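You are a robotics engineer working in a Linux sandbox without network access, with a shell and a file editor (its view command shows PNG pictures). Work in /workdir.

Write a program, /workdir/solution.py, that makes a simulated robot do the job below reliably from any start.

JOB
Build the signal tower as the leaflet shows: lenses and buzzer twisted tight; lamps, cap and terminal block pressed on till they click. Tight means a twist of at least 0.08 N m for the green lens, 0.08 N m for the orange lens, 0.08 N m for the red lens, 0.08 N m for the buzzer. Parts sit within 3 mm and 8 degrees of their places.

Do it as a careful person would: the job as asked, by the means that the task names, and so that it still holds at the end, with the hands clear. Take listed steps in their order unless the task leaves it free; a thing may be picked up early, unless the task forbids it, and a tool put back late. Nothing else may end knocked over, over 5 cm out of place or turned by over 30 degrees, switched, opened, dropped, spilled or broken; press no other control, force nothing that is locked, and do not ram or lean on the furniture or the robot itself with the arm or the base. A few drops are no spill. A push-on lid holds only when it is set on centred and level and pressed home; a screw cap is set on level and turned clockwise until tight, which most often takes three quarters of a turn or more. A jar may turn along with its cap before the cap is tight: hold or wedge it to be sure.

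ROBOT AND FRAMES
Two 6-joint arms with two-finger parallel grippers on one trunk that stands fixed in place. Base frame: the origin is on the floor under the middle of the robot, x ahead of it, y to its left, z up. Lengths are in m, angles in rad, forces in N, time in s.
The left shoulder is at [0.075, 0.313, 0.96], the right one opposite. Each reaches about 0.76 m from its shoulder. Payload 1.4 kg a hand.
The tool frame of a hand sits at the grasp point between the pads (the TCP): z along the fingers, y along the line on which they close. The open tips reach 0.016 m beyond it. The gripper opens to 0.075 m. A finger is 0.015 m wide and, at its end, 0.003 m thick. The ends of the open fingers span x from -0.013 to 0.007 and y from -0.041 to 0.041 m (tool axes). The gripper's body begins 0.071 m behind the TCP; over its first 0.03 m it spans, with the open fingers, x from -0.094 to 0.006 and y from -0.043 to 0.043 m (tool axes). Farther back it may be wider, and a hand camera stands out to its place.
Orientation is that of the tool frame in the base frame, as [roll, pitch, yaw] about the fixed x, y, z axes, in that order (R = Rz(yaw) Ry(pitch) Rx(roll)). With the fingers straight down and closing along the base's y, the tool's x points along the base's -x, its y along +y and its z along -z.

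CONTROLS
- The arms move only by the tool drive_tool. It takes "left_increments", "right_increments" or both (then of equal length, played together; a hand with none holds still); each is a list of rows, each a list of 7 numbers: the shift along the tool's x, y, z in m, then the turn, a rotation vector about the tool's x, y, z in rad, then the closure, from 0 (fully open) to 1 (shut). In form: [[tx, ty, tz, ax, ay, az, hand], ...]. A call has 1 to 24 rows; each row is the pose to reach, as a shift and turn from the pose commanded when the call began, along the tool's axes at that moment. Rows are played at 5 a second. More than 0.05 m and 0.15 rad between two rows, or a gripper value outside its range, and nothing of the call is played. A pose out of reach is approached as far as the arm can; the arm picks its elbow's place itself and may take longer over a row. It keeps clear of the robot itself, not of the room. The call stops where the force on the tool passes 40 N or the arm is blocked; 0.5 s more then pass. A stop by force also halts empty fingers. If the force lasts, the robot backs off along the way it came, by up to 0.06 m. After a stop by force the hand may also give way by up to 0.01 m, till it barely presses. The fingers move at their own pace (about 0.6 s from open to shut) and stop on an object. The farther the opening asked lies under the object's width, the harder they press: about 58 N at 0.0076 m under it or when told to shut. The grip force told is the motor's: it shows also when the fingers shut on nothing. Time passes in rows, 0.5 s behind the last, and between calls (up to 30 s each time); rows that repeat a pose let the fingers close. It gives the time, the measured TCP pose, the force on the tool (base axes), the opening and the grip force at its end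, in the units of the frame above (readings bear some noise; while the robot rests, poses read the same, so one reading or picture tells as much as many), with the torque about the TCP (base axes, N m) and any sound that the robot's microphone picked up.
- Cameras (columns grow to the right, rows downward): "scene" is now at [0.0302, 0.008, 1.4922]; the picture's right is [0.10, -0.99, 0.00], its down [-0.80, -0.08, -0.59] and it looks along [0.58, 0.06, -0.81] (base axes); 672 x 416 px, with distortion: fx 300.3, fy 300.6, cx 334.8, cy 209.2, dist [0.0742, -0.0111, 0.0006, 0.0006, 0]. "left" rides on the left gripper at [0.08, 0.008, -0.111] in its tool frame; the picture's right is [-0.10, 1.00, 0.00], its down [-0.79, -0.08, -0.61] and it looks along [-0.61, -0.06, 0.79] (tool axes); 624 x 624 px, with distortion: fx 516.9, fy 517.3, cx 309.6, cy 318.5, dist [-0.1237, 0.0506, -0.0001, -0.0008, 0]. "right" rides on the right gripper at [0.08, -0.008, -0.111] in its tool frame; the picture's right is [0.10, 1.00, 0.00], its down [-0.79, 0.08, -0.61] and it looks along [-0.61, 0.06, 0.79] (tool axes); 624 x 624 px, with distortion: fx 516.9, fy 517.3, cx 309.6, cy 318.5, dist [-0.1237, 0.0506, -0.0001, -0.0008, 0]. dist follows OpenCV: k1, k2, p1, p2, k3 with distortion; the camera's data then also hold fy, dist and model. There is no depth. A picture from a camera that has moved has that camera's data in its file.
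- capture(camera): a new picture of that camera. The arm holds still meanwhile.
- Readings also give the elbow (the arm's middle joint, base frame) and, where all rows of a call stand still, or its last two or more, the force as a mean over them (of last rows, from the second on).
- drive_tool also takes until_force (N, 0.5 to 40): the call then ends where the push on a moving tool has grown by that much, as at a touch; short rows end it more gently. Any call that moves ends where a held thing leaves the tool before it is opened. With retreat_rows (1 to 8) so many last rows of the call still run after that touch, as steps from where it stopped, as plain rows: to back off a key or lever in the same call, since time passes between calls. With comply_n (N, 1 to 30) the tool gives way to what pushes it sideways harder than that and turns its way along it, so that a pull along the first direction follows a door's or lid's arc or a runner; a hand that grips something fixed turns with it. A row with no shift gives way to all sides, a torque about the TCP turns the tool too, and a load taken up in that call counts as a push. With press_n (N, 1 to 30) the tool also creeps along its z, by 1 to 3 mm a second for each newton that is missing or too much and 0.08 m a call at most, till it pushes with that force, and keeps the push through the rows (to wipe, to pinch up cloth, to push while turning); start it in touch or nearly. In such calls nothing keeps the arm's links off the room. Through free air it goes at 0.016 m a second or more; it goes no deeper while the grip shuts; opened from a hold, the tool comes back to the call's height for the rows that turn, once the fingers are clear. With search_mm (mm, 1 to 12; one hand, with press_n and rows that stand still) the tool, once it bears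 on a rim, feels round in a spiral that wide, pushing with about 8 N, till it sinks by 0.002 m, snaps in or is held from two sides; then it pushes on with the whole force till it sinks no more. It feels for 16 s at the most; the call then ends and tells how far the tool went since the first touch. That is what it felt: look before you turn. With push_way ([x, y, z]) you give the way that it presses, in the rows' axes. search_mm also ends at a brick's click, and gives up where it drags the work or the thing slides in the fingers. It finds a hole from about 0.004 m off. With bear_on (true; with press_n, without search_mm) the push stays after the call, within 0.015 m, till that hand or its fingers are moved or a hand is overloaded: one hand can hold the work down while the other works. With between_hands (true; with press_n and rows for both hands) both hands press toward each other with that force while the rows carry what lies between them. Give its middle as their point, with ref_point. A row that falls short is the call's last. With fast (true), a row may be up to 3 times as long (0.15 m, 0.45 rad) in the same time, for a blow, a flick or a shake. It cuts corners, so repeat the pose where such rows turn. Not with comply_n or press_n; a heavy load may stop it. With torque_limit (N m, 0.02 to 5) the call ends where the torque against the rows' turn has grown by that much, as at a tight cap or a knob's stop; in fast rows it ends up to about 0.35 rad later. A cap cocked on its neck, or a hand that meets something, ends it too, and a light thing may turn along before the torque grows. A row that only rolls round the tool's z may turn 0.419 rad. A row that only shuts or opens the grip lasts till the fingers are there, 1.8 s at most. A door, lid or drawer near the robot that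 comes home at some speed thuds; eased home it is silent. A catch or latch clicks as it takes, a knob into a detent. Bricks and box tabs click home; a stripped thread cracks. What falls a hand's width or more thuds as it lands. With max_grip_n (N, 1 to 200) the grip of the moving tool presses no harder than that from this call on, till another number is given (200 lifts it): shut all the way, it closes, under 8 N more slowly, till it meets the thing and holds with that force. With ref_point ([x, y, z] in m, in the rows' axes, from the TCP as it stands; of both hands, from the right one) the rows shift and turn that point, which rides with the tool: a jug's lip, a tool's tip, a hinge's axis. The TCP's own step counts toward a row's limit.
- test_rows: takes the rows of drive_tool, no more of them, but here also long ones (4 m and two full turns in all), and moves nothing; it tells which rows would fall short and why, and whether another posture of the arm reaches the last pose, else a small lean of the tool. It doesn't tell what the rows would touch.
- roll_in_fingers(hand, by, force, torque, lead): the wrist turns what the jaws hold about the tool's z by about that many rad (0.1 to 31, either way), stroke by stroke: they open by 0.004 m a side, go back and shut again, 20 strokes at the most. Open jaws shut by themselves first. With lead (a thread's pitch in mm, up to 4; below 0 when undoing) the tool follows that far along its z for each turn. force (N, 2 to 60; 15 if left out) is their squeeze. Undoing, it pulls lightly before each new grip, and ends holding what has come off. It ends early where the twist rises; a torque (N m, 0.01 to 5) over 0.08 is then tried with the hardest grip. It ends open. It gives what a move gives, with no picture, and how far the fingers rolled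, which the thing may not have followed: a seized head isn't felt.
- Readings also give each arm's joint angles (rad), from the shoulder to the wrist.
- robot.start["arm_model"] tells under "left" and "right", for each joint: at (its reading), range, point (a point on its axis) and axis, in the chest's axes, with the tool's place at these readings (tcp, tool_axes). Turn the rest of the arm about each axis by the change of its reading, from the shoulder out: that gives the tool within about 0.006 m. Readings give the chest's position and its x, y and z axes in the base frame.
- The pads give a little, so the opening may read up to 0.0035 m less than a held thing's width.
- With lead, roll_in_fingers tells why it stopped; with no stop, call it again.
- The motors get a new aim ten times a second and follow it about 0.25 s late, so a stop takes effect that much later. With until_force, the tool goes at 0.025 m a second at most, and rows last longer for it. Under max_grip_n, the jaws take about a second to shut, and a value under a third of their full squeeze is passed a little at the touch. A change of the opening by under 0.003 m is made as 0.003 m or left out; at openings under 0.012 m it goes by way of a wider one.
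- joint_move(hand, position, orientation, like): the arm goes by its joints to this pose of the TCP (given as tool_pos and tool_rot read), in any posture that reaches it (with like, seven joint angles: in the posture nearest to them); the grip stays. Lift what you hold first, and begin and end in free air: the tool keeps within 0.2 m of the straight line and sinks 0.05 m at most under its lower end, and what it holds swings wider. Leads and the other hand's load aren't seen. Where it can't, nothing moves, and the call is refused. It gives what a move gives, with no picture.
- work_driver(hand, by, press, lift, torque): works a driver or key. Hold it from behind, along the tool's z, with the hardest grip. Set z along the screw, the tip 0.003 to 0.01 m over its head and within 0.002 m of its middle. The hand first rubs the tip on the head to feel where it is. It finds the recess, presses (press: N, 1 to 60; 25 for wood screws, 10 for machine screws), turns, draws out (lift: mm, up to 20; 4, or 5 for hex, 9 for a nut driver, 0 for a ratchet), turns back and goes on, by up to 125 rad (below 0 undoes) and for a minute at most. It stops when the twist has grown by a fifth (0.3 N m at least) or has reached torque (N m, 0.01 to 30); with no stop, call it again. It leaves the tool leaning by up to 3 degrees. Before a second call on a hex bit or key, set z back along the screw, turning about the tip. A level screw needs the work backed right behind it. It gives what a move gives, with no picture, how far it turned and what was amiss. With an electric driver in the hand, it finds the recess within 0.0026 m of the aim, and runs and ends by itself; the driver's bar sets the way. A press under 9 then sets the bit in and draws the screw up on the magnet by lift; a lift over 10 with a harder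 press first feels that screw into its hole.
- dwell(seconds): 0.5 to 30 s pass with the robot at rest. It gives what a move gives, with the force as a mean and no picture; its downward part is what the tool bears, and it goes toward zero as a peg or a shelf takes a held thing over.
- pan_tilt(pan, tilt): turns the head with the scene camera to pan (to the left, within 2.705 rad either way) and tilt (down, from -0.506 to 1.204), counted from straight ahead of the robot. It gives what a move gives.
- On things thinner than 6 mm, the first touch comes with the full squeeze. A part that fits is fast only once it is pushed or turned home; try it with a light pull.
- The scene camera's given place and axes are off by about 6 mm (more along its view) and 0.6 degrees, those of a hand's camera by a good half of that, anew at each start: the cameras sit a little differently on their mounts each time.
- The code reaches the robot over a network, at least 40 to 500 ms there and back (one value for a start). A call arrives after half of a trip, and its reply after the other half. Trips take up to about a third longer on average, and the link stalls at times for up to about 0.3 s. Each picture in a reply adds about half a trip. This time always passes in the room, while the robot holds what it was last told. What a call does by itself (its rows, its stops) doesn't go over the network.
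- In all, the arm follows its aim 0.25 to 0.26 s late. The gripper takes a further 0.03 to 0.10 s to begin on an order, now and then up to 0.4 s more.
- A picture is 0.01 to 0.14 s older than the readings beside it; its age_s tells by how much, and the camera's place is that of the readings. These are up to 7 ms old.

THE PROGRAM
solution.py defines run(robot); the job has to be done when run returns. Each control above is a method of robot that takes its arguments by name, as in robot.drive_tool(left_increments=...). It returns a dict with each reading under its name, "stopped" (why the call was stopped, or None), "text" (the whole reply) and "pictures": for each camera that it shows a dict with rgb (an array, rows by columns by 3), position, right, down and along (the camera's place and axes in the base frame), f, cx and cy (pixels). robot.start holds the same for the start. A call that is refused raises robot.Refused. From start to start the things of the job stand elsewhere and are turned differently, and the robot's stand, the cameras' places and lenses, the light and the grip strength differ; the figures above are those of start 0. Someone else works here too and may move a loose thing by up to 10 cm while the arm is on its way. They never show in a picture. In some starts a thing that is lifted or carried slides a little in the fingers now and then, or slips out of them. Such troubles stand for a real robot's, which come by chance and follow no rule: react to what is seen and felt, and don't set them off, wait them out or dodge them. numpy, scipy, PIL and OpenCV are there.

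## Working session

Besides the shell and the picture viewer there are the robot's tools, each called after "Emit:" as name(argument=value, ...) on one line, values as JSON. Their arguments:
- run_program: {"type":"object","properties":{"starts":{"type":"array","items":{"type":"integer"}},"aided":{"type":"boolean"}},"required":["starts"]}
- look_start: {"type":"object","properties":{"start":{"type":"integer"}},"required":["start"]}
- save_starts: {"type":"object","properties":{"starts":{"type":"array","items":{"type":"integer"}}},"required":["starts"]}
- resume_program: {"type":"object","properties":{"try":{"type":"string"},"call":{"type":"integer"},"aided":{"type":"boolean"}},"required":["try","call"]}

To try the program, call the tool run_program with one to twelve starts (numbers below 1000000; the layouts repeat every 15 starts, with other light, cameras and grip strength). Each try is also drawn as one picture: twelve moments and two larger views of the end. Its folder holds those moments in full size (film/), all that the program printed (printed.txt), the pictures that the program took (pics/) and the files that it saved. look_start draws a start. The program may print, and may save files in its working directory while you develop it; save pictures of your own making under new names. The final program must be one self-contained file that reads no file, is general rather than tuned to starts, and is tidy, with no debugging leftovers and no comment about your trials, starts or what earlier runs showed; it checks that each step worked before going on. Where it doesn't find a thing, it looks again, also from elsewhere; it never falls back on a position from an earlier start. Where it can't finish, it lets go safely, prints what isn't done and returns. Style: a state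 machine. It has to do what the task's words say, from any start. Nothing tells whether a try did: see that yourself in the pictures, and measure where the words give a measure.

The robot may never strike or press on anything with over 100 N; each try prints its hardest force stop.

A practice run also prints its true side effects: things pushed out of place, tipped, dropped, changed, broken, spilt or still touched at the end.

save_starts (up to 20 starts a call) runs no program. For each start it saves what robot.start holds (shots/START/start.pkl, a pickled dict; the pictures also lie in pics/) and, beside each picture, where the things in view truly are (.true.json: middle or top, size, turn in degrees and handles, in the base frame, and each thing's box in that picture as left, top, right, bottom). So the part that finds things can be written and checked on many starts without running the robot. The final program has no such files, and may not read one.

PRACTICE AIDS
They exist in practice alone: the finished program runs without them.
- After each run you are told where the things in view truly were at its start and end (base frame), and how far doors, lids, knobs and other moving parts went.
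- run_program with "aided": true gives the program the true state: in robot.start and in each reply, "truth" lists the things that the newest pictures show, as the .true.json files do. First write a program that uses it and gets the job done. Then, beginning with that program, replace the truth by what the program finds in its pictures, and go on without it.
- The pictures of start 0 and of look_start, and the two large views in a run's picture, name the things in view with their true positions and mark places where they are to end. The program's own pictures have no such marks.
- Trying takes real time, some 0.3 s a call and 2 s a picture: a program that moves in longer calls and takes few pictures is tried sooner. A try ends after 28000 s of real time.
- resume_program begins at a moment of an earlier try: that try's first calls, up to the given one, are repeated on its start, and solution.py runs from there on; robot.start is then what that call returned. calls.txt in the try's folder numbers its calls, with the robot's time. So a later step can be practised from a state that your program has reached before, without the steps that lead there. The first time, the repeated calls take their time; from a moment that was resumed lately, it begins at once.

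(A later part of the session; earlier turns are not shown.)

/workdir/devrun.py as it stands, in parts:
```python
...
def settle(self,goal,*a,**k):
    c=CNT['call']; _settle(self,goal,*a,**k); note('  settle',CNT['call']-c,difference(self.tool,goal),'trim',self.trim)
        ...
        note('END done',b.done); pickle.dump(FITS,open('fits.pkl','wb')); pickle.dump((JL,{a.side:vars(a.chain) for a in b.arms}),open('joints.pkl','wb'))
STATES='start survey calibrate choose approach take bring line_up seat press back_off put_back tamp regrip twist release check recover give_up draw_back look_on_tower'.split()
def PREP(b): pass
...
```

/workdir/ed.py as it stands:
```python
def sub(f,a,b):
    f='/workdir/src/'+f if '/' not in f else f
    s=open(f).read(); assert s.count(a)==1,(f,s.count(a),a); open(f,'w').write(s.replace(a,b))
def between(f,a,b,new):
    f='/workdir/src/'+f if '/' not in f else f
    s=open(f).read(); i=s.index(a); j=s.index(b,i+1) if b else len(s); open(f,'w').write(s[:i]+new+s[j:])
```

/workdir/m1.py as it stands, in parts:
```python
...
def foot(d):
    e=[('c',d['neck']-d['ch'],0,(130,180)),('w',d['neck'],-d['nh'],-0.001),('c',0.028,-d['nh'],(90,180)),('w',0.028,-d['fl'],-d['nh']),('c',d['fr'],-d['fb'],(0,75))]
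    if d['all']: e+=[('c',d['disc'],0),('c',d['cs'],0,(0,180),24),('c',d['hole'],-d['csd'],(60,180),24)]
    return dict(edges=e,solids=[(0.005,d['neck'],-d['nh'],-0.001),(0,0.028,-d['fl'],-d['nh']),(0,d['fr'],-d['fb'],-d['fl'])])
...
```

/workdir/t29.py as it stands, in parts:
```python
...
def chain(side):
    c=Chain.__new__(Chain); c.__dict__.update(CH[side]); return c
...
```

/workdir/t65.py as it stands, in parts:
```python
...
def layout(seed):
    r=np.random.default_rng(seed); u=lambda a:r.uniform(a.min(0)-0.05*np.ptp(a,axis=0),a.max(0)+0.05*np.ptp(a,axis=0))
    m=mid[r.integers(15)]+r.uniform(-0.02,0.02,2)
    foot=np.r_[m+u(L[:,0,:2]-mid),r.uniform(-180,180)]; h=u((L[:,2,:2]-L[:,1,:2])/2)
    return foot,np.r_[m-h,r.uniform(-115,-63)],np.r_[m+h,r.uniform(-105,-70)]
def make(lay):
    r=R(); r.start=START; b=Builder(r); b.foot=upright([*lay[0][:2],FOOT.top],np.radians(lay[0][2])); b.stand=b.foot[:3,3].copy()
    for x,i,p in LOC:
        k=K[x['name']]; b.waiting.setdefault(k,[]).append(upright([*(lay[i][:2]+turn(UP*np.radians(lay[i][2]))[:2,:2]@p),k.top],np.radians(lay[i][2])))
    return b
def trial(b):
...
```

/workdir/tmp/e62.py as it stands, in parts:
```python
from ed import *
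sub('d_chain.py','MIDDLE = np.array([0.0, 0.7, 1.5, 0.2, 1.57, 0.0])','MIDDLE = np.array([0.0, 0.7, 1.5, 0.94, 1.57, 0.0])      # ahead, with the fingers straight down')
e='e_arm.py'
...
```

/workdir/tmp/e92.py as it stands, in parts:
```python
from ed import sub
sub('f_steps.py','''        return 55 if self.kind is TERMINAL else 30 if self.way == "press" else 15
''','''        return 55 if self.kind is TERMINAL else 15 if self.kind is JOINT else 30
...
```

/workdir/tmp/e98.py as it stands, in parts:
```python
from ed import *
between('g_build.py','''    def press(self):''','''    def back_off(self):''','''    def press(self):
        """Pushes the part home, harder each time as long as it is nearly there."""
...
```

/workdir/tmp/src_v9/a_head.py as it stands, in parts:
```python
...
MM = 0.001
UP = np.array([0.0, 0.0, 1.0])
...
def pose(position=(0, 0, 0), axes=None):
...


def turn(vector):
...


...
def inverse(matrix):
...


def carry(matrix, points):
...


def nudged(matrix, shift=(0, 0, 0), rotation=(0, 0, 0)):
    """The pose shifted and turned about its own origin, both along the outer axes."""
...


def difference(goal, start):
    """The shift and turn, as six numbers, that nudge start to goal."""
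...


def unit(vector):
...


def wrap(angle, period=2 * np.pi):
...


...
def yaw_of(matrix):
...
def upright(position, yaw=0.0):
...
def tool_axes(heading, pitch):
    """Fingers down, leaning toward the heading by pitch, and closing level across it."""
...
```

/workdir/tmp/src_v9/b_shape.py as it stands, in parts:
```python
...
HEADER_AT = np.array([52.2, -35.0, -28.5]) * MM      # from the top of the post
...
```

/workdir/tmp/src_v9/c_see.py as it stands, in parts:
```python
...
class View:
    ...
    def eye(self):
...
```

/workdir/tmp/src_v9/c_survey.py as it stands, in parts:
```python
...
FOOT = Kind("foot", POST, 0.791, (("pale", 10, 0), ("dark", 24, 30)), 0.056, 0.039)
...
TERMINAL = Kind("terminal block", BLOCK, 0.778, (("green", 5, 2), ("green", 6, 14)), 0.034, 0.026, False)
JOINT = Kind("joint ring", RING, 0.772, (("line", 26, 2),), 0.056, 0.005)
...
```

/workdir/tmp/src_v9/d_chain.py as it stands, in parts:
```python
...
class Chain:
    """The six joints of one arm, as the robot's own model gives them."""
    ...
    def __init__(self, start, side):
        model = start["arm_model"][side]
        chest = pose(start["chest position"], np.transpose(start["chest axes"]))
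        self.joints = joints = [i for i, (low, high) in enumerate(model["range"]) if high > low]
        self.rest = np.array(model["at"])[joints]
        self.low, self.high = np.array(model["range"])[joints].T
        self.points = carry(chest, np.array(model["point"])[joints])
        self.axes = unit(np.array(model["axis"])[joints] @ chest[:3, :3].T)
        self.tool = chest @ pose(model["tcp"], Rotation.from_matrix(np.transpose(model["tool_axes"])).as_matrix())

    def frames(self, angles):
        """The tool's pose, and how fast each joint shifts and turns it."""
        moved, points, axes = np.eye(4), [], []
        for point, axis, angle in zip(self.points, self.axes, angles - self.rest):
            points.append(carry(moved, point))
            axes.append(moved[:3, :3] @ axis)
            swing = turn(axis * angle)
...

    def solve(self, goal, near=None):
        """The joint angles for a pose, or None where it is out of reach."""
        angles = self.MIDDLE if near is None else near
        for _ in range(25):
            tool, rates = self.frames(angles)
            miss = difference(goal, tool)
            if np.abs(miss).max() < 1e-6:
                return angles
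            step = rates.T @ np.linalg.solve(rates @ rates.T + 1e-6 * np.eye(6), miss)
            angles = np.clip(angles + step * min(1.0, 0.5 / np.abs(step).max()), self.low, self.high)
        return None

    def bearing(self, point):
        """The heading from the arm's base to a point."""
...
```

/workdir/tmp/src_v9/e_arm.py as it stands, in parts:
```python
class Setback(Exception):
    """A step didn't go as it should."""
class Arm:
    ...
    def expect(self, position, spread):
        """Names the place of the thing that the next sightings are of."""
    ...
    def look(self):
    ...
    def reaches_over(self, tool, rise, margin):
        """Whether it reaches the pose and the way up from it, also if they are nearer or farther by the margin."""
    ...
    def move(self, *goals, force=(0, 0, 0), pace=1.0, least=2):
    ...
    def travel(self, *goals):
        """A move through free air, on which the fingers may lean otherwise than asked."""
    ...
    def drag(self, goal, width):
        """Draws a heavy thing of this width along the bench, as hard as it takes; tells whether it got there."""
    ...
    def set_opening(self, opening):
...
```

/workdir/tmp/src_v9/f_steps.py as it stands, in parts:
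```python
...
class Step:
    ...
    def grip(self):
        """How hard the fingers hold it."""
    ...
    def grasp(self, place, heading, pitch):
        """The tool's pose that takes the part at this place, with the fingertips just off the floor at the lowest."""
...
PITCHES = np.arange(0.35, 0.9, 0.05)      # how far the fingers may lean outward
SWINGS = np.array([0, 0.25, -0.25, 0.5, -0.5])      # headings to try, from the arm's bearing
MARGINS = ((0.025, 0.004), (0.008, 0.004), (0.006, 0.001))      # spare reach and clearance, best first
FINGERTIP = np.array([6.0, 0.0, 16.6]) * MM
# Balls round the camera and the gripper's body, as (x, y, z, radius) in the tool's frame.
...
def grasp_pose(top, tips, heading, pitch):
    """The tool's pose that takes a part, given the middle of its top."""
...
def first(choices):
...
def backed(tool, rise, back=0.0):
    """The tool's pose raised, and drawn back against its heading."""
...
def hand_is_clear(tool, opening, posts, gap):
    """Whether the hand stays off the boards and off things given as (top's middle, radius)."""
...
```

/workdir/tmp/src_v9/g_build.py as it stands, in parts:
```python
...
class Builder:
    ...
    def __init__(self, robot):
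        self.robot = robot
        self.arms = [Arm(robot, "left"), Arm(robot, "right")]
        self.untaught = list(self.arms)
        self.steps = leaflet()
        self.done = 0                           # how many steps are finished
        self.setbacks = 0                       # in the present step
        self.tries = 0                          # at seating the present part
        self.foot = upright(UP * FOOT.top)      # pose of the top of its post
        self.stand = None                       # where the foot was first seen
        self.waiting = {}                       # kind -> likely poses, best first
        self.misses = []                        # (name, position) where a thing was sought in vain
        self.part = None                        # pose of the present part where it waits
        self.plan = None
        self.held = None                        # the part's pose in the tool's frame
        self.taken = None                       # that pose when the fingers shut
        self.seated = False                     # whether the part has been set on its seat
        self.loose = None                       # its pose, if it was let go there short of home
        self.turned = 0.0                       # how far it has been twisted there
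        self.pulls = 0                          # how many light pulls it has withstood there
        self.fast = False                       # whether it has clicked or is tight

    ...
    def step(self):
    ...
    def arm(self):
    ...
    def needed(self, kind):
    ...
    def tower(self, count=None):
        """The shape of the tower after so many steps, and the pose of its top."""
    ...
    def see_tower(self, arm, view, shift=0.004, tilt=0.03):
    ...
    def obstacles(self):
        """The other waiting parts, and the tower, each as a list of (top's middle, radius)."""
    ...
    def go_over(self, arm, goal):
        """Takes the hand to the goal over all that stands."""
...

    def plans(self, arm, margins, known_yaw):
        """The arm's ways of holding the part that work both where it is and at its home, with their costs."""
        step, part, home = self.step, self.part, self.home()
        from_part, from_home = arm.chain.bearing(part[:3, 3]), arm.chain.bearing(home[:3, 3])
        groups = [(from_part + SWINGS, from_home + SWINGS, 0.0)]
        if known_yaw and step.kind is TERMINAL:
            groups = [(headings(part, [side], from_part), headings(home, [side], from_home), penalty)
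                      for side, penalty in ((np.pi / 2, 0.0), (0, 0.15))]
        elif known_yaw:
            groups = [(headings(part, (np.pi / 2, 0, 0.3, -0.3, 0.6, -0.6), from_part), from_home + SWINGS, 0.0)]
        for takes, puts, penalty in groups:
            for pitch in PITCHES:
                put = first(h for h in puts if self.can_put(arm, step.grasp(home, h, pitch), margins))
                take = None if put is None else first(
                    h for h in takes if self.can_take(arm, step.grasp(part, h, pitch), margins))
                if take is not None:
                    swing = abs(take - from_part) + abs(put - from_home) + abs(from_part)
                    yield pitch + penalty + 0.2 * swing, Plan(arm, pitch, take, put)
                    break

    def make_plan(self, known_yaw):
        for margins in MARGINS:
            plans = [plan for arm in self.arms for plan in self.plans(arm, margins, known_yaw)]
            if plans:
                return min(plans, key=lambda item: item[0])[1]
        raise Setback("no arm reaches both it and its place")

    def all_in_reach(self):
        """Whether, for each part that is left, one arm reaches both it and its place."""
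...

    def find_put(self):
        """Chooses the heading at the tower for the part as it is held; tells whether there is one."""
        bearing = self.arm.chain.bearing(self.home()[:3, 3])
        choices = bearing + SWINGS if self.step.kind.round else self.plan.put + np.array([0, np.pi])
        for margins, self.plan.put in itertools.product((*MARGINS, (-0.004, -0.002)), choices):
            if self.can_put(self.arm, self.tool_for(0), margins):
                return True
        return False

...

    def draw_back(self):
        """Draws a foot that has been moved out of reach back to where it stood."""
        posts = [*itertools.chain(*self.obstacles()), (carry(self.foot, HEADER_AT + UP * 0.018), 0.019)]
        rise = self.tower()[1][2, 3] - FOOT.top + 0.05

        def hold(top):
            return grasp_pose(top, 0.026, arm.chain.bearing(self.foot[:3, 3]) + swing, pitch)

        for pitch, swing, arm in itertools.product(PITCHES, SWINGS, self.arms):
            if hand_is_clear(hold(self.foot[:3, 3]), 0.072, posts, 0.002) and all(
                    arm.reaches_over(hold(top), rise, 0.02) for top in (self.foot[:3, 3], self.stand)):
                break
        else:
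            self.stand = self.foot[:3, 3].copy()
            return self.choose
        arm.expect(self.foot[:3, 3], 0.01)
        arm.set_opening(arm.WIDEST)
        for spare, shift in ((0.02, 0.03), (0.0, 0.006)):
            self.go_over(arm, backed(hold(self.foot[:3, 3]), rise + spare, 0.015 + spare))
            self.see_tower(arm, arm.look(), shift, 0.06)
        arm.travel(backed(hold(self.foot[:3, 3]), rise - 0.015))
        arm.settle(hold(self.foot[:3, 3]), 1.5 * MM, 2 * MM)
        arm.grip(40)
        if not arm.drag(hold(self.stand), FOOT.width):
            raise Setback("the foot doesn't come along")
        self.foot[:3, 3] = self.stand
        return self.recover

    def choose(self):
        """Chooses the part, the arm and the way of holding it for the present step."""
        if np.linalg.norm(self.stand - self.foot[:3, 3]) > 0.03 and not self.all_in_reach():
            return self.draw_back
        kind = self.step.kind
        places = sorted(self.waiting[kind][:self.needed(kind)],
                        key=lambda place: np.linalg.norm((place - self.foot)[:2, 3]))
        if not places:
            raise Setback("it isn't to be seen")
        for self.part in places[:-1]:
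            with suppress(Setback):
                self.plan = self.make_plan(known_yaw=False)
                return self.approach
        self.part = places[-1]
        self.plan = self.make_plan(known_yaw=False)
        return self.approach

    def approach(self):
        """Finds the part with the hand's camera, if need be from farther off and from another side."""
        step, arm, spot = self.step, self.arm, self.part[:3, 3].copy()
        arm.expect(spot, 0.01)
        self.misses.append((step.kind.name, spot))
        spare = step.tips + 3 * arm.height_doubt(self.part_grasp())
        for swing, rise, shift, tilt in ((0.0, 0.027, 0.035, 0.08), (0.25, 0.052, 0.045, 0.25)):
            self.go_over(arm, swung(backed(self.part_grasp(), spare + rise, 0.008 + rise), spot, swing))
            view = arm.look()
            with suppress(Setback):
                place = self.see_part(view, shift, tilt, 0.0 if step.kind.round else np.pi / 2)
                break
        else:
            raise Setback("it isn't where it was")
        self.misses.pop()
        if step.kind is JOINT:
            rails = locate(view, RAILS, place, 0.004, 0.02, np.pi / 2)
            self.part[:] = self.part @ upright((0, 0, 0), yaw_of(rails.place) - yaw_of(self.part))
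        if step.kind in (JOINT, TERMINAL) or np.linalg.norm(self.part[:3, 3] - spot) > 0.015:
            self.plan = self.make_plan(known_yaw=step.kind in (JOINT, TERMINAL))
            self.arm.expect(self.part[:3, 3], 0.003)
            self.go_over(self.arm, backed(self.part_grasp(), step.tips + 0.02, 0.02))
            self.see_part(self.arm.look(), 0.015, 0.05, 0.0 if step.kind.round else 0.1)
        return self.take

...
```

```bash
cat /tmp/bash_jobs.1000/04c8604ef886/stdout | tail -n +7
```

```text
16 of 120
1 [  0.62   0.   -27.6 ] [  0.51  -0.26 -86.42]  XXX  R0.75 L0.75 L0.75 R0.75 L0.80 L0.80 R0.80 L0.80 L0.85 R0.85 R0.85 R0.85
4 [  0.36   0.23 -44.46] [  0.38  -0.03 -69.67]  XXX  L0.35 L0.35 L0.35 L0.35 L0.35 L0.35 L0.40 L0.35 L0.40 L0.35 L0.35 L0.50
16 [   0.4     0.05 -172.2 ] [   0.38   -0.27 -112.7 ]  XXX  R0.35 L0.35 L0.35 R0.35 L0.35 L0.35 R0.35 L0.35 L0.35 R0.35 R0.35 R0.35
27 [  0.52   0.13 104.28] [  0.56  -0.16 -99.76]  XXX  L0.50 L0.35 L0.55 R0.80 L0.35 L0.35 R0.80 L0.35 L0.45 R0.85 R0.85 R0.85
29 [   0.41    0.12 -172.54] [   0.43   -0.12 -113.78]  XXX  R0.40 L0.35 L0.35 L0.35 L0.35 L0.35 R0.50 L0.35 L0.35 R0.55 R0.55 R0.60
34 [  0.59   0.1  103.87] [  0.53  -0.21 -87.91]  XXX  L0.75 L0.50 L0.75 L0.50 L0.55 L0.60 R0.85 L0.60 L0.75  XXX   XXX   XXX 
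49 [   0.58    0.12 -175.11] [  0.52  -0.21 -88.52] L0.80 L0.70 L0.45 L0.60 L0.50 L0.45 L0.50 R0.85 L0.50 L0.85  XXX   XXX   XXX 
50 [ 0.59  0.06 52.89] [  0.53  -0.21 -94.08]  XXX  R0.75 L0.55 L0.60 L0.55 L0.60 L0.65 R0.85 L0.65 L0.70 R0.85 R0.80 R0.85
53 [ 0.58  0.04 59.92] [  0.48  -0.22 -63.09]  XXX  L0.55 L0.55 L0.60 L0.55 L0.60 L0.65 R0.75 L0.65 L0.70 R0.80 L0.70 R0.85
68 [ 0.57  0.08 69.4 ] [  0.55  -0.24 -83.17]  XXX  R0.75 L0.45 L0.45 L0.65 L0.50 L0.50 R0.80 L0.55 L0.55 R0.85 R0.85 R0.85
69 [  0.59   0.12 114.01] [   0.54   -0.15 -114.56] L0.50 L0.45 L0.50 L0.65 L0.75 L0.50 L0.55 L0.75 L0.55 L0.70  XXX   XXX   XXX 
73 [   0.6     0.06 -168.48] [  0.49  -0.17 -71.15] L0.65 L0.60 L0.60 L0.65 L0.60 L0.65 L0.65 R0.80 L0.70 L0.70 R0.85 L0.70  XXX 
81 [0.56 0.12 1.11] [   0.53   -0.12 -100.53] L0.65 L0.60 L0.35 L0.45 L0.40 L0.40 L0.45 R0.85 L0.45 L0.70 L0.70 L0.80  XXX 
93 [   0.43    0.17 -159.57] [  0.4   -0.12 -75.26]  XXX  L0.35 L0.35 L0.35 L0.35 L0.35 L0.35 R0.65 L0.35 L0.45 R0.70 L0.35 R0.75
96 [ 0.55  0.1  66.57] [  0.55  -0.22 -67.73]  XXX  R0.75 L0.35 L0.45 L0.65 L0.40 L0.45 R0.80 L0.45 L0.65 R0.85 R0.85 R0.80
97 [ 0.54 -0.01 88.77] [  0.48  -0.23 -96.8 ]  XXX  R0.45 L0.55 L0.55 R0.50 L0.55 L0.60 R0.55 L0.60 L0.65 R0.60 R0.60 R0.65
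```

```bash
cd /workdir; cat > t67.py <<'E'
from t65 import *
b=make(layout(1)); c=b.arms[1].chain
print(c.low,c.high,c.rest)
def pts(angles):
    moved,P,A=np.eye(4),[],[]
    for point,axis,angle in zip(c.points,c.axes,angles-c.rest):
        P.append(carry(moved,point)); A.append(moved[:3,:3]@axis); s=turn(axis*angle); moved=moved@pose(point-s@point,s)
    return np.array(P),np.array(A),moved@c.tool
np.set_printoptions(precision=3)
P,A,T=pts(c.MIDDLE); print(np.c_[P,A]); print(T)
for el in (1.5,1,0.65,0.55,0.35,0.2,0.1,0):
    a=c.MIDDLE.copy(); a[2]=el; P,_,_=pts(a); print(el,np.linalg.norm(P[3]-P[1]))
t=time.time()
for i in range(20): c.solve(pose([0.5,0,0.8],tool_axes(0.5,0.5)))
print((time.time()-t)/20); t=time.time()
for i in range(20): c.solve(pose([0.8,0.1,0.8],tool_axes(0.5,0.5)))
print((time.time()-t)/20)
E
python3 t67.py
```

```text
[-2.58 -1.54  0.03 -1.54  0.03 -2.06] [3.02 2.06 3.05 1.54 3.11 2.06] [-0.43  0.09  1.79  1.25  1.58 -0.43]
[[ 0.06  -0.3    0.919  0.     0.     1.   ]
 [ 0.08  -0.3    0.96   0.     1.     0.   ]
 [ 0.25  -0.3    1.162  0.     1.    -0.   ]
 [ 0.483 -0.3    1.066  0.     1.     0.   ]
 [ 0.523 -0.3    0.992 -1.     0.    -0.002]
 [ 0.483 -0.3    0.957  0.002  0.001 -1.   ]]
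[[-1.     0.     0.001  0.44 ]
 [ 0.     1.     0.001 -0.3  ]
 [-0.001  0.001 -1.     0.826]
 [ 0.     0.     0.     1.   ]]
1.5 0.41722209310181646
1 0.47944974521129274
0.65 0.5054427777501338
0.55 0.5100582194361635
0.35 0.5154581663077087
0.2 0.5161310261266457
0.1 0.514967839187336
0 0.5125181706211417
0.006787776947021484
0.033607769012451175
```

```bash
cd /workdir; cat > fastik.py <<'E'
"""dev: closed-form stand-in for Chain.solve, for planning statistics"""
import numpy as np, math
def install(Chain,carry,inverse,turn):
    def prep(c):
        moved,P=np.eye(4),[]
        for point,axis,angle in zip(c.points,c.axes,c.MIDDLE-c.rest):
            P.append(carry(moved,point)); s=turn(axis*angle); m=np.eye(4); m[:3,:3]=s; m[:3,3]=point-s@point; moved=moved@m
        T=moved@c.tool; W=np.array([P[5][0],P[5][1],P[4][2]])
        a=lambda v: math.atan2(-v[2],v[0])
        c._g=dict(W=carry(inverse(T),W),P0=P[0],r1=P[1][0]-P[0][0],z1=P[1][2],L1=np.linalg.norm(P[2]-P[1]),L2=np.linalg.norm(P[3]-P[2]),L3=P[3][2]-W[2],a1=a(P[2]-P[1]),a2=a(P[3]-P[2]))
    def solve(c,goal,near=None):
        if not hasattr(c,'_g'): prep(c)
        g=c._g; W=goal[:3,:3]@g['W']+goal[:3,3]; dx,dy=W[0]-g['P0'][0],W[1]-g['P0'][1]; q0=math.atan2(dy,dx); co,si=math.cos(q0),math.sin(q0)
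        z=goal[:3,2]; zr,zt,zz=z[0]*co+z[1]*si,-z[0]*si+z[1]*co,z[2]; n=math.hypot(zr,zz)
        r=math.hypot(dx,dy)-g['L3']*zr/n-g['r1']; h=W[2]-g['L3']*zz/n-g['z1']; d=math.hypot(r,h); L1,L2=g['L1'],g['L2']
        k=(d*d-L1*L1-L2*L2)/(2*L1*L2)
        if abs(k)>1: return None
        e=math.acos(k); a1=math.atan2(-h,r)-math.atan2(L2*math.sin(e),L1+L2*math.cos(e))
        M=c.MIDDLE; q1=M[1]+a1-g['a1']; q2=M[2]+e-(g['a2']-g['a1']); q3=M[3]+(math.atan2(-zz,zr)-math.pi/2)-(q1-M[1])-(q2-M[2])
        q4=M[4]-math.asin(zt)
        ax=np.array([-zz/n*co,-zz/n*si,zr/n])      # ahead, across the fingers
        x=-goal[:3,0]; q5=math.atan2(np.cross(ax,x)@z,ax@x)
        q=np.array([q0,q1,q2,q3,q4,q5])
        return q if (q>=c.low).all() and (q<=c.high).all() else None
    old=Chain.solve; Chain.solve=solve; return old
E
cat > t67.py <<'E'
from t65 import *
import fastik
b=make(layout(1)); c=b.arms[1].chain
old=fastik.install(Chain,carry,inverse,turn); r=np.random.default_rng(0)
for i in range(8):
    g=pose([r.uniform(.3,.6),r.uniform(-.4,.1),0.8],tool_axes(r.uniform(-1,1.5),r.uniform(.2,.9))); print(old(c,g),c.solve(g))
t=time.time(); print(trial(b),time.time()-t)
E
python3 t67.py
```

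```text
[0.07 0.75 1.5  0.77 1.74 0.95] [0.07 0.75 1.5  0.77 1.74 0.95]
[0.65 1.01 1.17 0.26 1.66 0.1 ] [0.65 1.01 1.17 0.26 1.66 0.1 ]
None None
[-0.18  0.99  1.07  0.91  1.3  -0.98] [-0.18  0.99  1.07  0.91  1.3  -0.98]
[0.37 0.91 1.26 0.56 1.85 0.57] [0.37 0.91 1.26 0.56 1.85 0.57]
[-0.38  0.03  2.67  0.08  1.01 -0.95] [-0.38  0.03  2.67  0.08  1.01 -0.95]
[-0.02  0.76  1.64  0.68  0.69 -1.48] [-0.02  0.76  1.64  0.68  0.69 -1.48]
[ 0.45  0.78  1.49  0.41  1.45 -0.24] [ 0.45  0.78  1.49  0.41  1.45 -0.24]
[' XXX ', 'R0.75', 'L0.75', 'L0.75', 'R0.75', 'L0.80', 'L0.80', 'R0.80', 'L0.80', 'L0.85', 'R0.85', 'R0.85', 'R0.85'] 3.351677417755127
```

```bash
cd /workdir; cat > t68.py <<'E'
from t65 import *
import fastik, dv
fastik.install(Chain,carry,inverse,turn)
def blockplan(b,margins=MARGINS):
    b.done=0; b.part=b.waiting[TERMINAL][0]
    for i,m in enumerate(margins):
        ps=[p for arm in b.arms for p in b.plans(arm,m,True)]
        if ps: p=min(ps,key=lambda x:x[0])[1]; return '%s%.2f/m%d'%(p.arm.side[0].upper(),p.pitch,i)
def one(seed):
    lay=layout(seed); b=make(lay); base=blockplan(b); reach=b.all_in_reach()
    if base and base[-1]=='0' and reach: return None
    out=[seed,lay[0],base,'reach',reach]
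    if base and reach: return out
    f0=b.foot.copy()
    dv.PITCHES=np.arange(0.15,1.05,0.05); out+=['wide',blockplan(b)]; dv.PITCHES=np.arange(0.35,0.9,0.05)
    for yaw in (0.35,-0.35):
        b.foot=f0@upright((0,0,0),yaw); out+=['|yaw',yaw,blockplan(b,MARGINS[:2])]
    for r in (0.02,0.04,0.06,0.08):
        ok=[]
        for a in range(0,360,45):
            b.foot=nudged(f0,r*turn(UP*np.radians(a))[:,0])
            if b.all_in_reach() and blockplan(b,MARGINS[:2]): ok.append(a)
        if ok: out+=['|r',r,ok]; break
    return out
if __name__=='__main__':
    with Pool(2) as p:
        for o in p.imap(one,range(int(sys.argv[1]),int(sys.argv[2]))):
            if o: print(*o,flush=True)
E
time python3 t68.py 0 160
```

```text
0 [  0.46   0.1  148.59] L0.80/m1 reach True
1 [  0.62   0.   -27.6 ] None reach True wide None |yaw 0.35 None |yaw -0.35 R0.70/m0 |r 0.02 [180, 225]
4 [  0.36   0.23 -44.46] None reach False wide None |yaw 0.35 None |yaw -0.35 R0.65/m0
5 [  0.4    0.16 -41.99] L0.35/m0 reach False wide L0.15/m0 |yaw 0.35 L0.35/m0 |yaw -0.35 None
7 [  0.42   0.15 134.48] L0.50/m0 reach False wide L0.50/m0 |yaw 0.35 L0.50/m0 |yaw -0.35 L0.50/m0
8 [  0.48   0.23 -39.21] L0.35/m0 reach False wide L0.15/m0 |yaw 0.35 L0.35/m0 |yaw -0.35 L0.35/m0
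9 [  0.55   0.01 149.54] R0.55/m2 reach True
12 [  0.42  -0.08 -97.01] R0.35/m0 reach False wide R0.15/m0 |yaw 0.35 R0.35/m0 |yaw -0.35 R0.35/m0
16 [   0.4     0.05 -172.2 ] None reach False wide None |yaw 0.35 None |yaw -0.35 None
19 [ 0.37  0.03 78.55] R0.35/m0 reach False wide R0.35/m0 |yaw 0.35 R0.35/m0 |yaw -0.35 R0.35/m0
21 [  0.41   0.12 173.09] R0.50/m0 reach False wide R0.50/m0 |yaw 0.35 R0.45/m0 |yaw -0.35 L0.50/m0
24 [ 0.46  0.21 25.09] L0.35/m0 reach False wide L0.15/m0 |yaw 0.35 L0.35/m0 |yaw -0.35 L0.35/m0
26 [ 0.56  0.1  17.4 ] L0.75/m0 reach False wide L0.75/m0 |yaw 0.35 None |yaw -0.35 L0.70/m0 |r 0.02 [180, 225, 270]
27 [  0.52   0.13 104.28] None reach True wide None |yaw 0.35 None |yaw -0.35 None |r 0.04 [270]
28 [  0.4   -0.08 -61.41] R0.35/m0 reach False wide R0.20/m0 |yaw 0.35 R0.35/m0 |yaw -0.35 R0.35/m0
29 [   0.41    0.12 -172.54] None reach False wide None |yaw 0.35 None |yaw -0.35 L0.35/m0
31 [   0.4     0.08 -165.72] R0.35/m0 reach False wide R0.20/m0 |yaw 0.35 R0.35/m0 |yaw -0.35 R0.35/m0
34 [  0.59   0.1  103.87] None reach False wide None |yaw 0.35 L0.85/m1 |yaw -0.35 None |r 0.06 [225, 270]
36 [0.45 0.23 3.99] L0.35/m0 reach False wide L0.15/m0 |yaw 0.35 L0.35/m0 |yaw -0.35 L0.35/m0
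39 [  0.41   0.15 104.86] L0.40/m0 reach False wide L0.40/m0 |yaw 0.35 L0.40/m0 |yaw -0.35 L0.40/m0
40 [  0.36   0.09 152.06] L0.50/m0 reach False wide L0.50/m0 |yaw 0.35 R0.35/m1 |yaw -0.35 L0.50/m0
44 [  0.47   0.17 128.63] L0.35/m0 reach False wide L0.15/m0 |yaw 0.35 L0.35/m0 |yaw -0.35 L0.35/m0
45 [  0.56   0.03 100.56] L0.85/m2 reach True
48 [  0.51   0.07 130.72] L0.70/m1 reach True
49 [   0.58    0.12 -175.11] L0.85/m1 reach False wide L0.90/m0 |yaw 0.35 R0.75/m0 |yaw -0.35 L0.85/m1 |r 0.04 [180, 225]
50 [ 0.59  0.06 52.89] None reach False wide None |yaw 0.35 None |yaw -0.35 None |r 0.06 [180, 225]
51 [   0.42    0.21 -101.99] R0.50/m0 reach False wide L0.20/m0 |yaw 0.35 L0.35/m0 |yaw -0.35 R0.45/m1
52 [  0.37   0.16 168.6 ] L0.35/m0 reach False wide L0.15/m0 |yaw 0.35 None |yaw -0.35 L0.35/m0
53 [ 0.58  0.04 59.92] None reach True wide None |yaw 0.35 None |yaw -0.35 None |r 0.06 [225]
54 [  0.48   0.05 -16.1 ] R0.50/m0 reach False wide R0.50/m0 |yaw 0.35 L0.55/m0 |yaw -0.35 R0.35/m0
55 [ 0.42  0.14 91.16] L0.40/m0 reach False wide L0.40/m0 |yaw 0.35 L0.40/m0 |yaw -0.35 L0.40/m0
56 [  0.48   0.22 -95.18] L0.35/m0 reach False wide L0.15/m0 |yaw 0.35 L0.35/m0 |yaw -0.35 L0.35/m0
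60 [ 0.53  0.03 18.19] R0.70/m0 reach False wide R0.70/m0 |yaw 0.35 R0.65/m1 |yaw -0.35 R0.70/m0
66 [  0.47   0.13 125.65] L0.40/m0 reach False wide L0.40/m0 |yaw 0.35 L0.40/m0 |yaw -0.35 L0.40/m0
68 [ 0.57  0.08 69.4 ] None reach True wide None |yaw 0.35 None |yaw -0.35 None |r 0.06 [225]
69 [  0.59   0.12 114.01] L0.50/m1 reach False wide L0.50/m1 |yaw 0.35 L0.50/m1 |yaw -0.35 L0.50/m1 |r 0.06 [180, 225]
71 [   0.46    0.14 -163.52] L0.35/m0 reach False wide L0.15/m0 |yaw 0.35 R0.40/m1 |yaw -0.35 L0.35/m0
72 [  0.37   0.16 -68.24] L0.35/m0 reach False wide L0.15/m0 |yaw 0.35 L0.35/m0 |yaw -0.35 R0.35/m0
73 [   0.6     0.06 -168.48] L0.65/m0 reach False wide L0.65/m0 |yaw 0.35 R0.65/m0 |yaw -0.35 L0.65/m0 |r 0.02 [180, 225]
75 [ 0.46 -0.01 90.54] R0.65/m0 reach False wide R0.65/m0 |yaw 0.35 R0.45/m0 |yaw -0.35 R0.55/m0
76 [  0.47   0.03 -68.8 ] R0.35/m0 reach False wide R0.20/m0 |yaw 0.35 R0.35/m0 |yaw -0.35 R0.35/m0
78 [ 0.48  0.19 25.05] L0.35/m0 reach False wide L0.25/m0 |yaw 0.35 L0.35/m0 |yaw -0.35 L0.35/m0
79 [   0.39    0.03 -134.75] L0.60/m0 reach False wide L0.60/m0 |yaw 0.35 R0.35/m0 |yaw -0.35 None
81 [0.56 0.12 1.11] L0.65/m0 reach False wide L0.65/m0 |yaw 0.35 L0.75/m0 |yaw -0.35 L0.65/m0 |r 0.02 [225]
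82 [  0.5    0.18 158.07] L0.35/m1 reach False wide L0.25/m0 |yaw 0.35 L0.35/m1 |yaw -0.35 L0.35/m1
84 [ 0.52 -0.07 84.63] R0.80/m0 reach False wide R0.80/m0 |yaw 0.35 R0.50/m0 |yaw -0.35 R0.65/m0
85 [  0.41   0.23 105.51] L0.35/m0 reach False wide L0.15/m0 |yaw 0.35 L0.35/m0 |yaw -0.35 L0.35/m0
86 [  0.41   0.15 105.71] L0.35/m0 reach False wide L0.15/m0 |yaw 0.35 L0.35/m0 |yaw -0.35 L0.35/m0
89 [  0.48   0.11 144.41] L0.75/m1 reach True
90 [   0.45   -0.03 -134.86] R0.35/m0 reach False wide R0.15/m0 |yaw 0.35 R0.35/m0 |yaw -0.35 R0.35/m0
91 [  0.5    0.12 145.66] L0.85/m1 reach True
93 [   0.43    0.17 -159.57] None reach False wide None |yaw 0.35 None |yaw -0.35 None
96 [ 0.55  0.1  66.57] None reach True wide None |yaw 0.35 None |yaw -0.35 None |r 0.06 [180, 225]
97 [ 0.54 -0.01 88.77] None reach True wide None |yaw 0.35 None |yaw -0.35 None |r 0.04 [180]
99 [ 0.51  0.17 24.58] L0.40/m0 reach False wide L0.40/m0 |yaw 0.35 L0.50/m0 |yaw -0.35 L0.40/m0
101 [  0.48   0.09 152.18] L0.45/m1 reach False wide L0.45/m1 |yaw 0.35 R0.50/m1 |yaw -0.35 L0.45/m1
103 [   0.46    0.08 -142.72] R0.35/m1 reach False wide R0.25/m0 |yaw 0.35 R0.35/m0 |yaw -0.35 R0.45/m0
104 [ 0.37  0.18 91.4 ] R0.80/m1 reach False wide L0.15/m1 |yaw 0.35 None |yaw -0.35 R0.75/m0
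106 [   0.4     0.08 -130.03] L0.50/m0 reach False wide L0.50/m0 |yaw 0.35 R0.35/m0 |yaw -0.35 None
109 [   0.41    0.08 -109.98] R0.35/m0 reach False wide R0.15/m0 |yaw 0.35 R0.35/m0 |yaw -0.35 R0.35/m0
110 [  0.42   0.04 135.49] L0.70/m0 reach False wide L0.70/m0 |yaw 0.35 R0.35/m1 |yaw -0.35 L0.70/m0
113 [  0.47   0.08 179.59] L0.45/m0 reach False wide L0.45/m0 |yaw 0.35 R0.35/m1 |yaw -0.35 L0.45/m0
114 [ 0.49  0.02 52.31] R0.65/m0 reach False wide R0.65/m0 |yaw 0.35 R0.75/m0 |yaw -0.35 R0.60/m0
115 [   0.5    -0.09 -137.59] R0.35/m0 reach False wide R0.20/m0 |yaw 0.35 R0.35/m0 |yaw -0.35 R0.35/m0
116 [ 0.6   0.01 35.4 ] R0.85/m2 reach True
117 [  0.44   0.06 -71.12] R0.35/m0 reach False wide R0.15/m0 |yaw 0.35 R0.35/m0 |yaw -0.35 R0.35/m0
118 [   0.44    0.19 -166.8 ] L0.35/m0 reach False wide L0.35/m0 |yaw 0.35 L0.35/m1 |yaw -0.35 L0.35/m0
120 [ 0.47  0.1  22.54] L0.50/m1 reach False wide L0.50/m1 |yaw 0.35 L0.50/m1 |yaw -0.35 L0.50/m1
121 [  0.47   0.12 105.5 ] L0.45/m0 reach False wide L0.45/m0 |yaw 0.35 L0.45/m0 |yaw -0.35 L0.45/m0
124 [  0.56   0.05 158.  ] None reach True wide None |yaw 0.35 R0.75/m0 |yaw -0.35 None |r 0.04 [225]
127 [ 0.58  0.01 30.79] R0.80/m1 reach True
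128 [ 0.4   0.16 31.14] R0.70/m0 reach False wide R0.70/m0 |yaw 0.35 R0.75/m0 |yaw -0.35 R0.70/m0
129 [  0.47   0.1  105.33] None reach False wide None |yaw 0.35 None |yaw -0.35 None
130 [  0.39   0.22 -15.69] L0.35/m1 reach False wide L0.15/m0 |yaw 0.35 L0.35/m1 |yaw -0.35 L0.35/m1
132 [ 0.61  0.13 39.56] None reach False wide None |yaw 0.35 None |yaw -0.35 None
136 [0.41 0.17 2.22] L0.35/m0 reach False wide L0.15/m0 |yaw 0.35 L0.35/m0 |yaw -0.35 L0.35/m0
138 [ 0.53 -0.02 33.23] R0.60/m0 reach False wide R0.60/m0 |yaw 0.35 R0.70/m0 |yaw -0.35 R0.60/m0
140 [ 0.42 -0.03 21.14] R0.35/m0 reach False wide R0.20/m0 |yaw 0.35 R0.35/m0 |yaw -0.35 R0.35/m0
141 [ 0.44  0.18 36.13] L0.35/m0 reach False wide L0.30/m0 |yaw 0.35 L0.35/m0 |yaw -0.35 L0.35/m0
142 [  0.61   0.14 146.97] L0.65/m1 reach False wide L0.65/m1 |yaw 0.35 L0.75/m0 |yaw -0.35 L0.75/m0 |r 0.08 [225]
143 [  0.56   0.03 137.53] None reach True wide None |yaw 0.35 None |yaw -0.35 None |r 0.04 [225]
144 [   0.39    0.08 -153.97] R0.35/m1 reach False wide R0.15/m0 |yaw 0.35 R0.35/m1 |yaw -0.35 R0.35/m1
147 [  0.58   0.14 -78.21] R0.75/m0 reach False wide R0.75/m0 |yaw 0.35 R0.75/m0 |yaw -0.35 R0.85/m1 |r 0.04 [225]
150 [ 0.53  0.06 83.61] None reach True wide None |yaw 0.35 L0.80/m1 |yaw -0.35 None |r 0.02 [225]
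151 [ 0.44  0.21 -7.54] L0.35/m0 reach False wide L0.15/m0 |yaw 0.35 L0.35/m0 |yaw -0.35 L0.35/m0
152 [  0.41   0.19 104.06] L0.35/m0 reach False wide L0.35/m0 |yaw 0.35 L0.35/m0 |yaw -0.35 L0.35/m0
153 [  0.47   0.18 161.97] None reach False wide None |yaw 0.35 None |yaw -0.35 None
154 [   0.43    0.13 -151.55] R0.40/m1 reach True
155 [ 0.51  0.03 80.82] R0.80/m1 reach True
156 [ 0.36  0.12 92.01] L0.35/m0 reach False wide L0.25/m0 |yaw 0.35 L0.35/m0 |yaw -0.35 R0.55/m0
157 [  0.53   0.09 144.99] None reach True wide L0.90/m1 |yaw 0.35 None |yaw -0.35 None |r 0.06 [225]
real	1m36.465s
user	2m56.269s
sys	0m1.966s
```

```bash
cd /workdir; cat > tmp/e99.py <<'E'
from ed import *
# quick rejection of poses beyond the stretched arm
sub('d_chain.py','''Rotation.from_matrix(np.transpose(model["tool_axes"])).as_matrix())

''','''Rotation.from_matrix(np.transpose(model["tool_axes"])).as_matrix())
        base, shoulder, elbow, bend, side, roll = self.points
        wrist = roll + self.axes[5] * ((side - roll) @ self.axes[5])      # where the last two axes meet
        self.wrist = carry(inverse(self.tool), wrist)
        self.lengths = np.linalg.norm([(shoulder - base) * [1, 1, 0], elbow - shoulder, bend - elbow, wrist - bend],
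                                      axis=1)

''')
sub('d_chain.py','''    def solve(self, goal, near=None):
        """The joint angles for a pose, or None where it is out of reach."""
''','''    def overreach(self, goal):
        """By how much the stretched arm falls short of a pose."""
        wrist = carry(goal, self.wrist) - [*self.points[0, :2], self.points[1, 2]]
        plane = np.array([unit(wrist * [1, 1, 0]), UP])
        span = plane @ wrist - [self.lengths[0], 0] - self.lengths[3] * unit(plane @ goal[:3, 2])
        return np.linalg.norm(span) - self.lengths[1:3].sum()

    def solve(self, goal, near=None):
        """The joint angles for a pose, or None where it is out of reach."""
        if self.overreach(goal) > 0.002:
            return None
''')
sub('f_steps.py','''FINGERTIP =''','''# Shifts and turns of the foot that may bring a part's place within reach, the least first.
FOOT_MOVES = sorted(((reach * turn(UP * way)[:, 0], angle) for reach in (0.0, 0.02, 0.04, 0.06)
                     for way in np.pi / 4 * np.array([4, 0, 5, 3, 7, 1] if reach else [0])
                     for angle in (0.0, 0.4, -0.4, 0.8, -0.8)),
                    key=lambda move: np.hypot(np.linalg.norm(move[0]) / 0.045, move[1] / 0.5))
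FINGERTIP =''')
sub('g_build.py','''        self.stand = None                       # where the foot was first seen
''','''        self.stand = None                       # where the foot was first seen
        self.reviewed = np.zeros(3)             # where it stood when the arms' reach was last reckoned
        self.target = None                      # the pose to which it is to be moved
''')
sub('g_build.py','''        self.plan = None
''','''        self.yaw_known = False                  # whether that pose tells how the part, or its rails, are turned
        self.plan = None
''')
sub('g_build.py','''    def plans(self, arm, margins, known_yaw):''','''    def plans(self, arm, margins):''')
sub('g_build.py','''        if known_yaw and step.kind is TERMINAL:''','''        if self.yaw_known and step.kind is TERMINAL:''')
sub('g_build.py','''        elif known_yaw:''','''        elif self.yaw_known:''')
between('g_build.py','''    def make_plan(self, known_yaw):''','''    def find_put(self):''','''    def make_plan(self, choices=MARGINS):
        """Chooses the arm and the hold, with the widest margins that allow one; tells whether there is one."""
        for margins in choices:
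            plans = [plan for arm in self.arms for plan in self.plans(arm, margins)]
            if plans:
                self.plan = min(plans, key=lambda item: item[0])[1]
                return True
        return False

    def all_in_reach(self, margin):
        """Whether, for each part that is left, one arm reaches both it and its place."""
        def carries(step, place):
            tops = np.r_[self.foot[:2, 3], step.top], place[:3, 3]
            return any(all(arm.reaches_over(step.grasp(pose(top), arm.chain.bearing(top), pitch),
                                            step.clears + 0.015, margin) for top in tops)
                       for pitch in PITCHES[::-2] for arm in self.arms)

        return all(carries(step, place) for step in reversed(self.steps[self.done:])
                   for place in self.waiting[step.kind][:self.needed(step.kind)])

''')
between('g_build.py','''    def draw_back(self):''','''    def approach(self):''','''    def choose(self):
        """Chooses the part, the arm and the way of holding it for the present step."""
        kind, self.yaw_known = self.step.kind, False
        places = sorted(self.waiting[kind][:self.needed(kind)],
                        key=lambda place: np.linalg.norm((place - self.foot)[:2, 3]))
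        if not places:
            raise Setback("it isn't to be seen")
        if not any(self.make_plan() for self.part in places):
            return self.make_room
        if np.linalg.norm(self.reviewed - self.foot[:3, 3]) > 0.02:
            self.reviewed = self.foot[:3, 3].copy()
            if not self.all_in_reach(0.008):
                return self.make_room
        return self.approach

    def make_room(self):
        """Seeks a pose for the foot, near to where it first stood, at which all is within reach."""
        foot = self.foot
        for shift, angle in FOOT_MOVES:
            self.foot = self.target = upright(self.stand + shift, yaw_of(foot) + angle)
            if (self.step.kind is TERMINAL or not angle) and self.make_plan(MARGINS[:1]) and self.all_in_reach(0.02):
                self.foot = foot
                return self.move_foot
        self.foot = foot
        raise Setback("not all is within the arms' reach")

    def move_foot(self):
        """Takes the foot by its post, and draws and turns it on the bench."""
        posts = [*itertools.chain(*self.obstacles()), (carry(self.foot, HEADER_AT + UP * 0.018), 0.019)]
        rise = self.tower()[1][2, 3] - FOOT.top + 0.05
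        angle = wrap(yaw_of(self.target) - yaw_of(self.foot))

        def hold(foot, turned=0.0):
            heading = arm.chain.bearing(self.target[:3, 3]) + swing - angle / 2 + turned
            return grasp_pose(foot[:3, 3], 0.026, heading, pitch)

        for pitch, swing, arm in itertools.product(PITCHES, SWINGS, self.arms):
            if hand_is_clear(hold(self.foot), 0.072, posts, 0.002) and all(
                    arm.reaches_over(tool, rise, 0.02)
                    for tool in (hold(self.foot), hold(self.target), hold(self.target, angle))):
                break
        else:
            raise Setback("the foot is out of reach")
        arm.expect(self.foot[:3, 3], 0.01)
        arm.set_opening(arm.WIDEST)
        for spare, shift in ((0.02, 0.03), (0.0, 0.006)):
            self.go_over(arm, backed(hold(self.foot), rise + spare, 0.015 + spare))
            self.see_tower(arm, arm.look(), shift, 0.06)
        arm.travel(backed(hold(self.foot), rise - 0.015))
        arm.settle(hold(self.foot), 1.5 * MM, 2 * MM)
        arm.grip(40)
        if not arm.drag(hold(self.target), FOOT.width):
            raise Setback("the foot doesn't come along")
        arm.move(*(hold(self.target, turned) for turned in np.linspace(0, angle, 7)), force=4 * UP, pace=0.4)
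        self.foot = self.target
        raise Setback("the foot had to be moved")

''')
sub('g_build.py','''        if step.kind in (JOINT, TERMINAL) or np.linalg.norm(self.part[:3, 3] - spot) > 0.015:
            self.plan = self.make_plan(known_yaw=step.kind in (JOINT, TERMINAL))
''','''        self.yaw_known = step.kind in (JOINT, TERMINAL)
        if self.yaw_known or np.linalg.norm(self.part[:3, 3] - spot) > 0.015:
            if not self.make_plan():
                return self.make_room
''')
sub('g_build.py','''        if not any(self.make_plan() for self.part in places):
            return self.make_room
''','''        for self.part in places:
            if self.make_plan():
                break
        else:
            return self.make_room
''')
E
PYTHONPATH=. python3 tmp/e99.py; sed -i "s/give_up draw_back /give_up make_room move_foot /" devrun.py; awk 'length>120' src/*.py
cat > t69.py <<'E'
from t65 import *
import fastik, dv
def simulate(b):
    out=[]; moves=[]; f0=b.foot.copy(); b.stand=f0[:3,3].copy(); guard=0
    while b.done<13 and guard<6:
        try:
            st=b.choose()
            if st==b.approach and b.step.kind in(JOINT,TERMINAL):
                b.yaw_known=True
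                if not b.make_plan(): st=b.make_room
            if st==b.make_room:
                guard+=1; b.make_room(); d=difference(b.target,f0); moves.append('@%d (%.0f,%.0f) %.0fdeg'%(b.done,d[0]*1e3,d[1]*1e3,np.degrees(d[5]))); b.foot=b.target; continue
        except Setback as e: guard+=1; moves.append('@%d NONE'%b.done); continue
        out.append('%s%.2f'%(b.arm.side[0].upper(),b.plan.pitch)); k=b.step.kind
        b.waiting[k]=[p for p in b.waiting[k] if p is not b.part]; b.done+=1
    return b.done,moves,out
def one(seed):
    lay=layout(seed); t=time.time(); return seed,lay,simulate(make(lay)),time.time()-t
if __name__=='__main__':
    b=make(layout(0)); c=b.arms[0].chain; r=np.random.default_rng(0); worst=-1
    ov=Chain.overreach; Chain.overreach=lambda s,g:-1
    for i in range(300):
        q=np.array([r.uniform(-1,1),r.uniform(.5,1.5),r.uniform(0.1,.4),r.uniform(-1,1),r.uniform(.7,2.4),r.uniform(-1,1)]); worst=max(worst,ov(c,c.place(q)))
    print('worst overreach of real poses',worst,c.lengths); Chain.overreach=ov
    if len(sys.argv)<4: fastik.install(Chain,carry,inverse,turn)
    n=0
    with Pool(2) as p:
        for seed,lay,(done,moves,out),t in p.imap(one,range(int(sys.argv[1]),int(sys.argv[2]))):
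            if moves or done<13: print(seed,lay[0],'OK  ' if done==13 else 'FAIL',moves,*out[:1],*out[-3:],'%.0fs'%t,flush=True)
E
time python3 t69.py 0 200
```

```text
worst overreach of real poses 4.760044097262828e-05 [0.02 0.26 0.25 0.07]
1 [  0.62   0.   -27.6 ] OK   ['@0 (-14,-14) 0deg'] R0.85 R0.75 R0.80 R0.80 5s
4 [  0.36   0.23 -44.46] FAIL ['@0 NONE', '@0 NONE', '@0 NONE'] 59s
5 [  0.4    0.16 -41.99] OK   ['@0 NONE'] L0.35 L0.35 L0.40 R0.70 12s
8 [  0.48   0.23 -39.21] OK   ['@0 NONE'] L0.35 L0.50 L0.50 L0.75 26s
16 [   0.4     0.05 -172.2 ] OK   ['@0 (0,0) 46deg'] L0.75 R0.35 R0.35 R0.35 15s
19 [ 0.37  0.03 78.55] OK   ['@0 (20,0) 0deg'] R0.40 R0.35 R0.35 R0.35 3s
21 [  0.41   0.12 173.09] OK   ['@0 NONE'] R0.50 R0.55 L0.40 R0.60 16s
24 [ 0.46  0.21 25.09] OK   ['@0 NONE'] L0.35 L0.40 L0.35 L0.70 21s
27 [  0.52   0.13 104.28] OK   ['@0 (-42,-42) -46deg'] R0.80 R0.65 R0.75 R0.70 18s
29 [   0.41    0.12 -172.54] OK   ['@0 (-20,0) -23deg'] L0.35 R0.50 R0.50 R0.55 6s
31 [   0.4     0.08 -165.72] OK   ['@0 NONE'] R0.35 R0.40 R0.40 R0.45 21s
34 [  0.59   0.1  103.87] FAIL ['@0 (-28,-28) 0deg', '@0 NONE', '@0 NONE', '@0 NONE'] 51s
36 [0.45 0.23 3.99] OK   ['@0 NONE'] L0.35 L0.60 L0.55 L0.80 31s
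39 [  0.41   0.15 104.86] OK   ['@0 NONE'] L0.40 R0.60 L0.35 R0.65 23s
40 [  0.36   0.09 152.06] OK   ['@0 NONE'] L0.50 R0.35 R0.35 R0.40 26s
44 [  0.47   0.17 128.63] OK   ['@0 NONE'] L0.35 L0.40 L0.35 L0.70 23s
49 [   0.58    0.12 -175.11] OK   ['@0 (-28,-28) 0deg'] R0.80 R0.85 R0.85 R0.85 10s
50 [ 0.59  0.06 52.89] OK   ['@0 (-60,0) -23deg'] R0.80 R0.70 R0.70 R0.75 14s
51 [   0.42    0.21 -101.99] OK   ['@0 NONE'] R0.50 L0.45 L0.45 R0.85 17s
52 [  0.37   0.16 168.6 ] OK   ['@0 NONE'] L0.35 R0.55 L0.50 R0.65 18s
53 [ 0.58  0.04 59.92] OK   ['@0 (-40,0) -23deg'] R0.80 R0.65 R0.70 R0.70 10s
54 [  0.48   0.05 -16.1 ] OK   ['@0 NONE'] R0.50 R0.50 L0.40 R0.60 20s
56 [  0.48   0.22 -95.18] OK   ['@0 NONE'] L0.35 L0.35 L0.35 L0.70 21s
68 [ 0.57  0.08 69.4 ] OK   ['@0 (-28,-28) 0deg', '@0 (-60,0) -23deg'] R0.80 R0.65 R0.70 R0.70 16s
69 [  0.59   0.12 114.01] OK   ['@0 (-42,-42) 0deg'] L0.50 R0.80 R0.80 R0.85 14s
71 [   0.46    0.14 -163.52] OK   ['@0 NONE'] L0.35 L0.50 L0.35 R0.75 13s
72 [  0.37   0.16 -68.24] OK   ['@0 NONE'] L0.35 R0.55 L0.40 R0.65 11s
73 [   0.6     0.06 -168.48] OK   ['@0 (-14,-14) 0deg'] L0.65 R0.85 L0.70 R0.80 5s
78 [ 0.48  0.19 25.05] OK   ['@0 NONE'] L0.35 L0.40 L0.35 L0.75 27s
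81 [0.56 0.12 1.11] OK   ['@0 (-40,0) 0deg'] L0.65 R0.80 R0.85 R0.85 6s
82 [  0.5    0.18 158.07] OK   ['@0 NONE'] L0.35 L0.55 L0.35 L0.75 21s
85 [  0.41   0.23 105.51] OK   ['@0 NONE'] L0.35 L0.50 L0.45 L0.80 27s
86 [  0.41   0.15 105.71] OK   ['@0 NONE'] L0.35 L0.35 L0.35 R0.65 42s
93 [   0.43    0.17 -159.57] FAIL ['@0 NONE', '@0 NONE', '@0 NONE'] 57s
96 [ 0.55  0.1  66.57] OK   ['@0 (-28,-28) 0deg'] R0.85 R0.70 R0.70 R0.75 11s
97 [ 0.54 -0.01 88.77] OK   ['@0 (0,0) 23deg'] L0.85 R0.60 R0.60 R0.65 6s
99 [ 0.51  0.17 24.58] OK   ['@0 NONE'] L0.40 L0.60 L0.50 R0.85 22s
101 [  0.48   0.09 152.18] OK   ['@0 NONE'] L0.45 R0.60 L0.35 R0.70 19s
104 [ 0.37  0.18 91.4 ] OK   ['@0 NONE'] R0.80 L0.40 L0.35 R0.70 17s
106 [   0.4     0.08 -130.03] OK   ['@0 NONE'] L0.50 R0.40 R0.40 R0.45 21s
120 [ 0.47  0.1  22.54] OK   ['@0 NONE'] L0.50 R0.60 L0.40 R0.70 24s
124 [  0.56   0.05 158.  ] OK   ['@0 (0,0) 23deg'] R0.70 R0.75 R0.80 R0.80 6s
Still running in the background as job /tmp/bash_jobs.1000/09c83d85092b (pid 15287).
```

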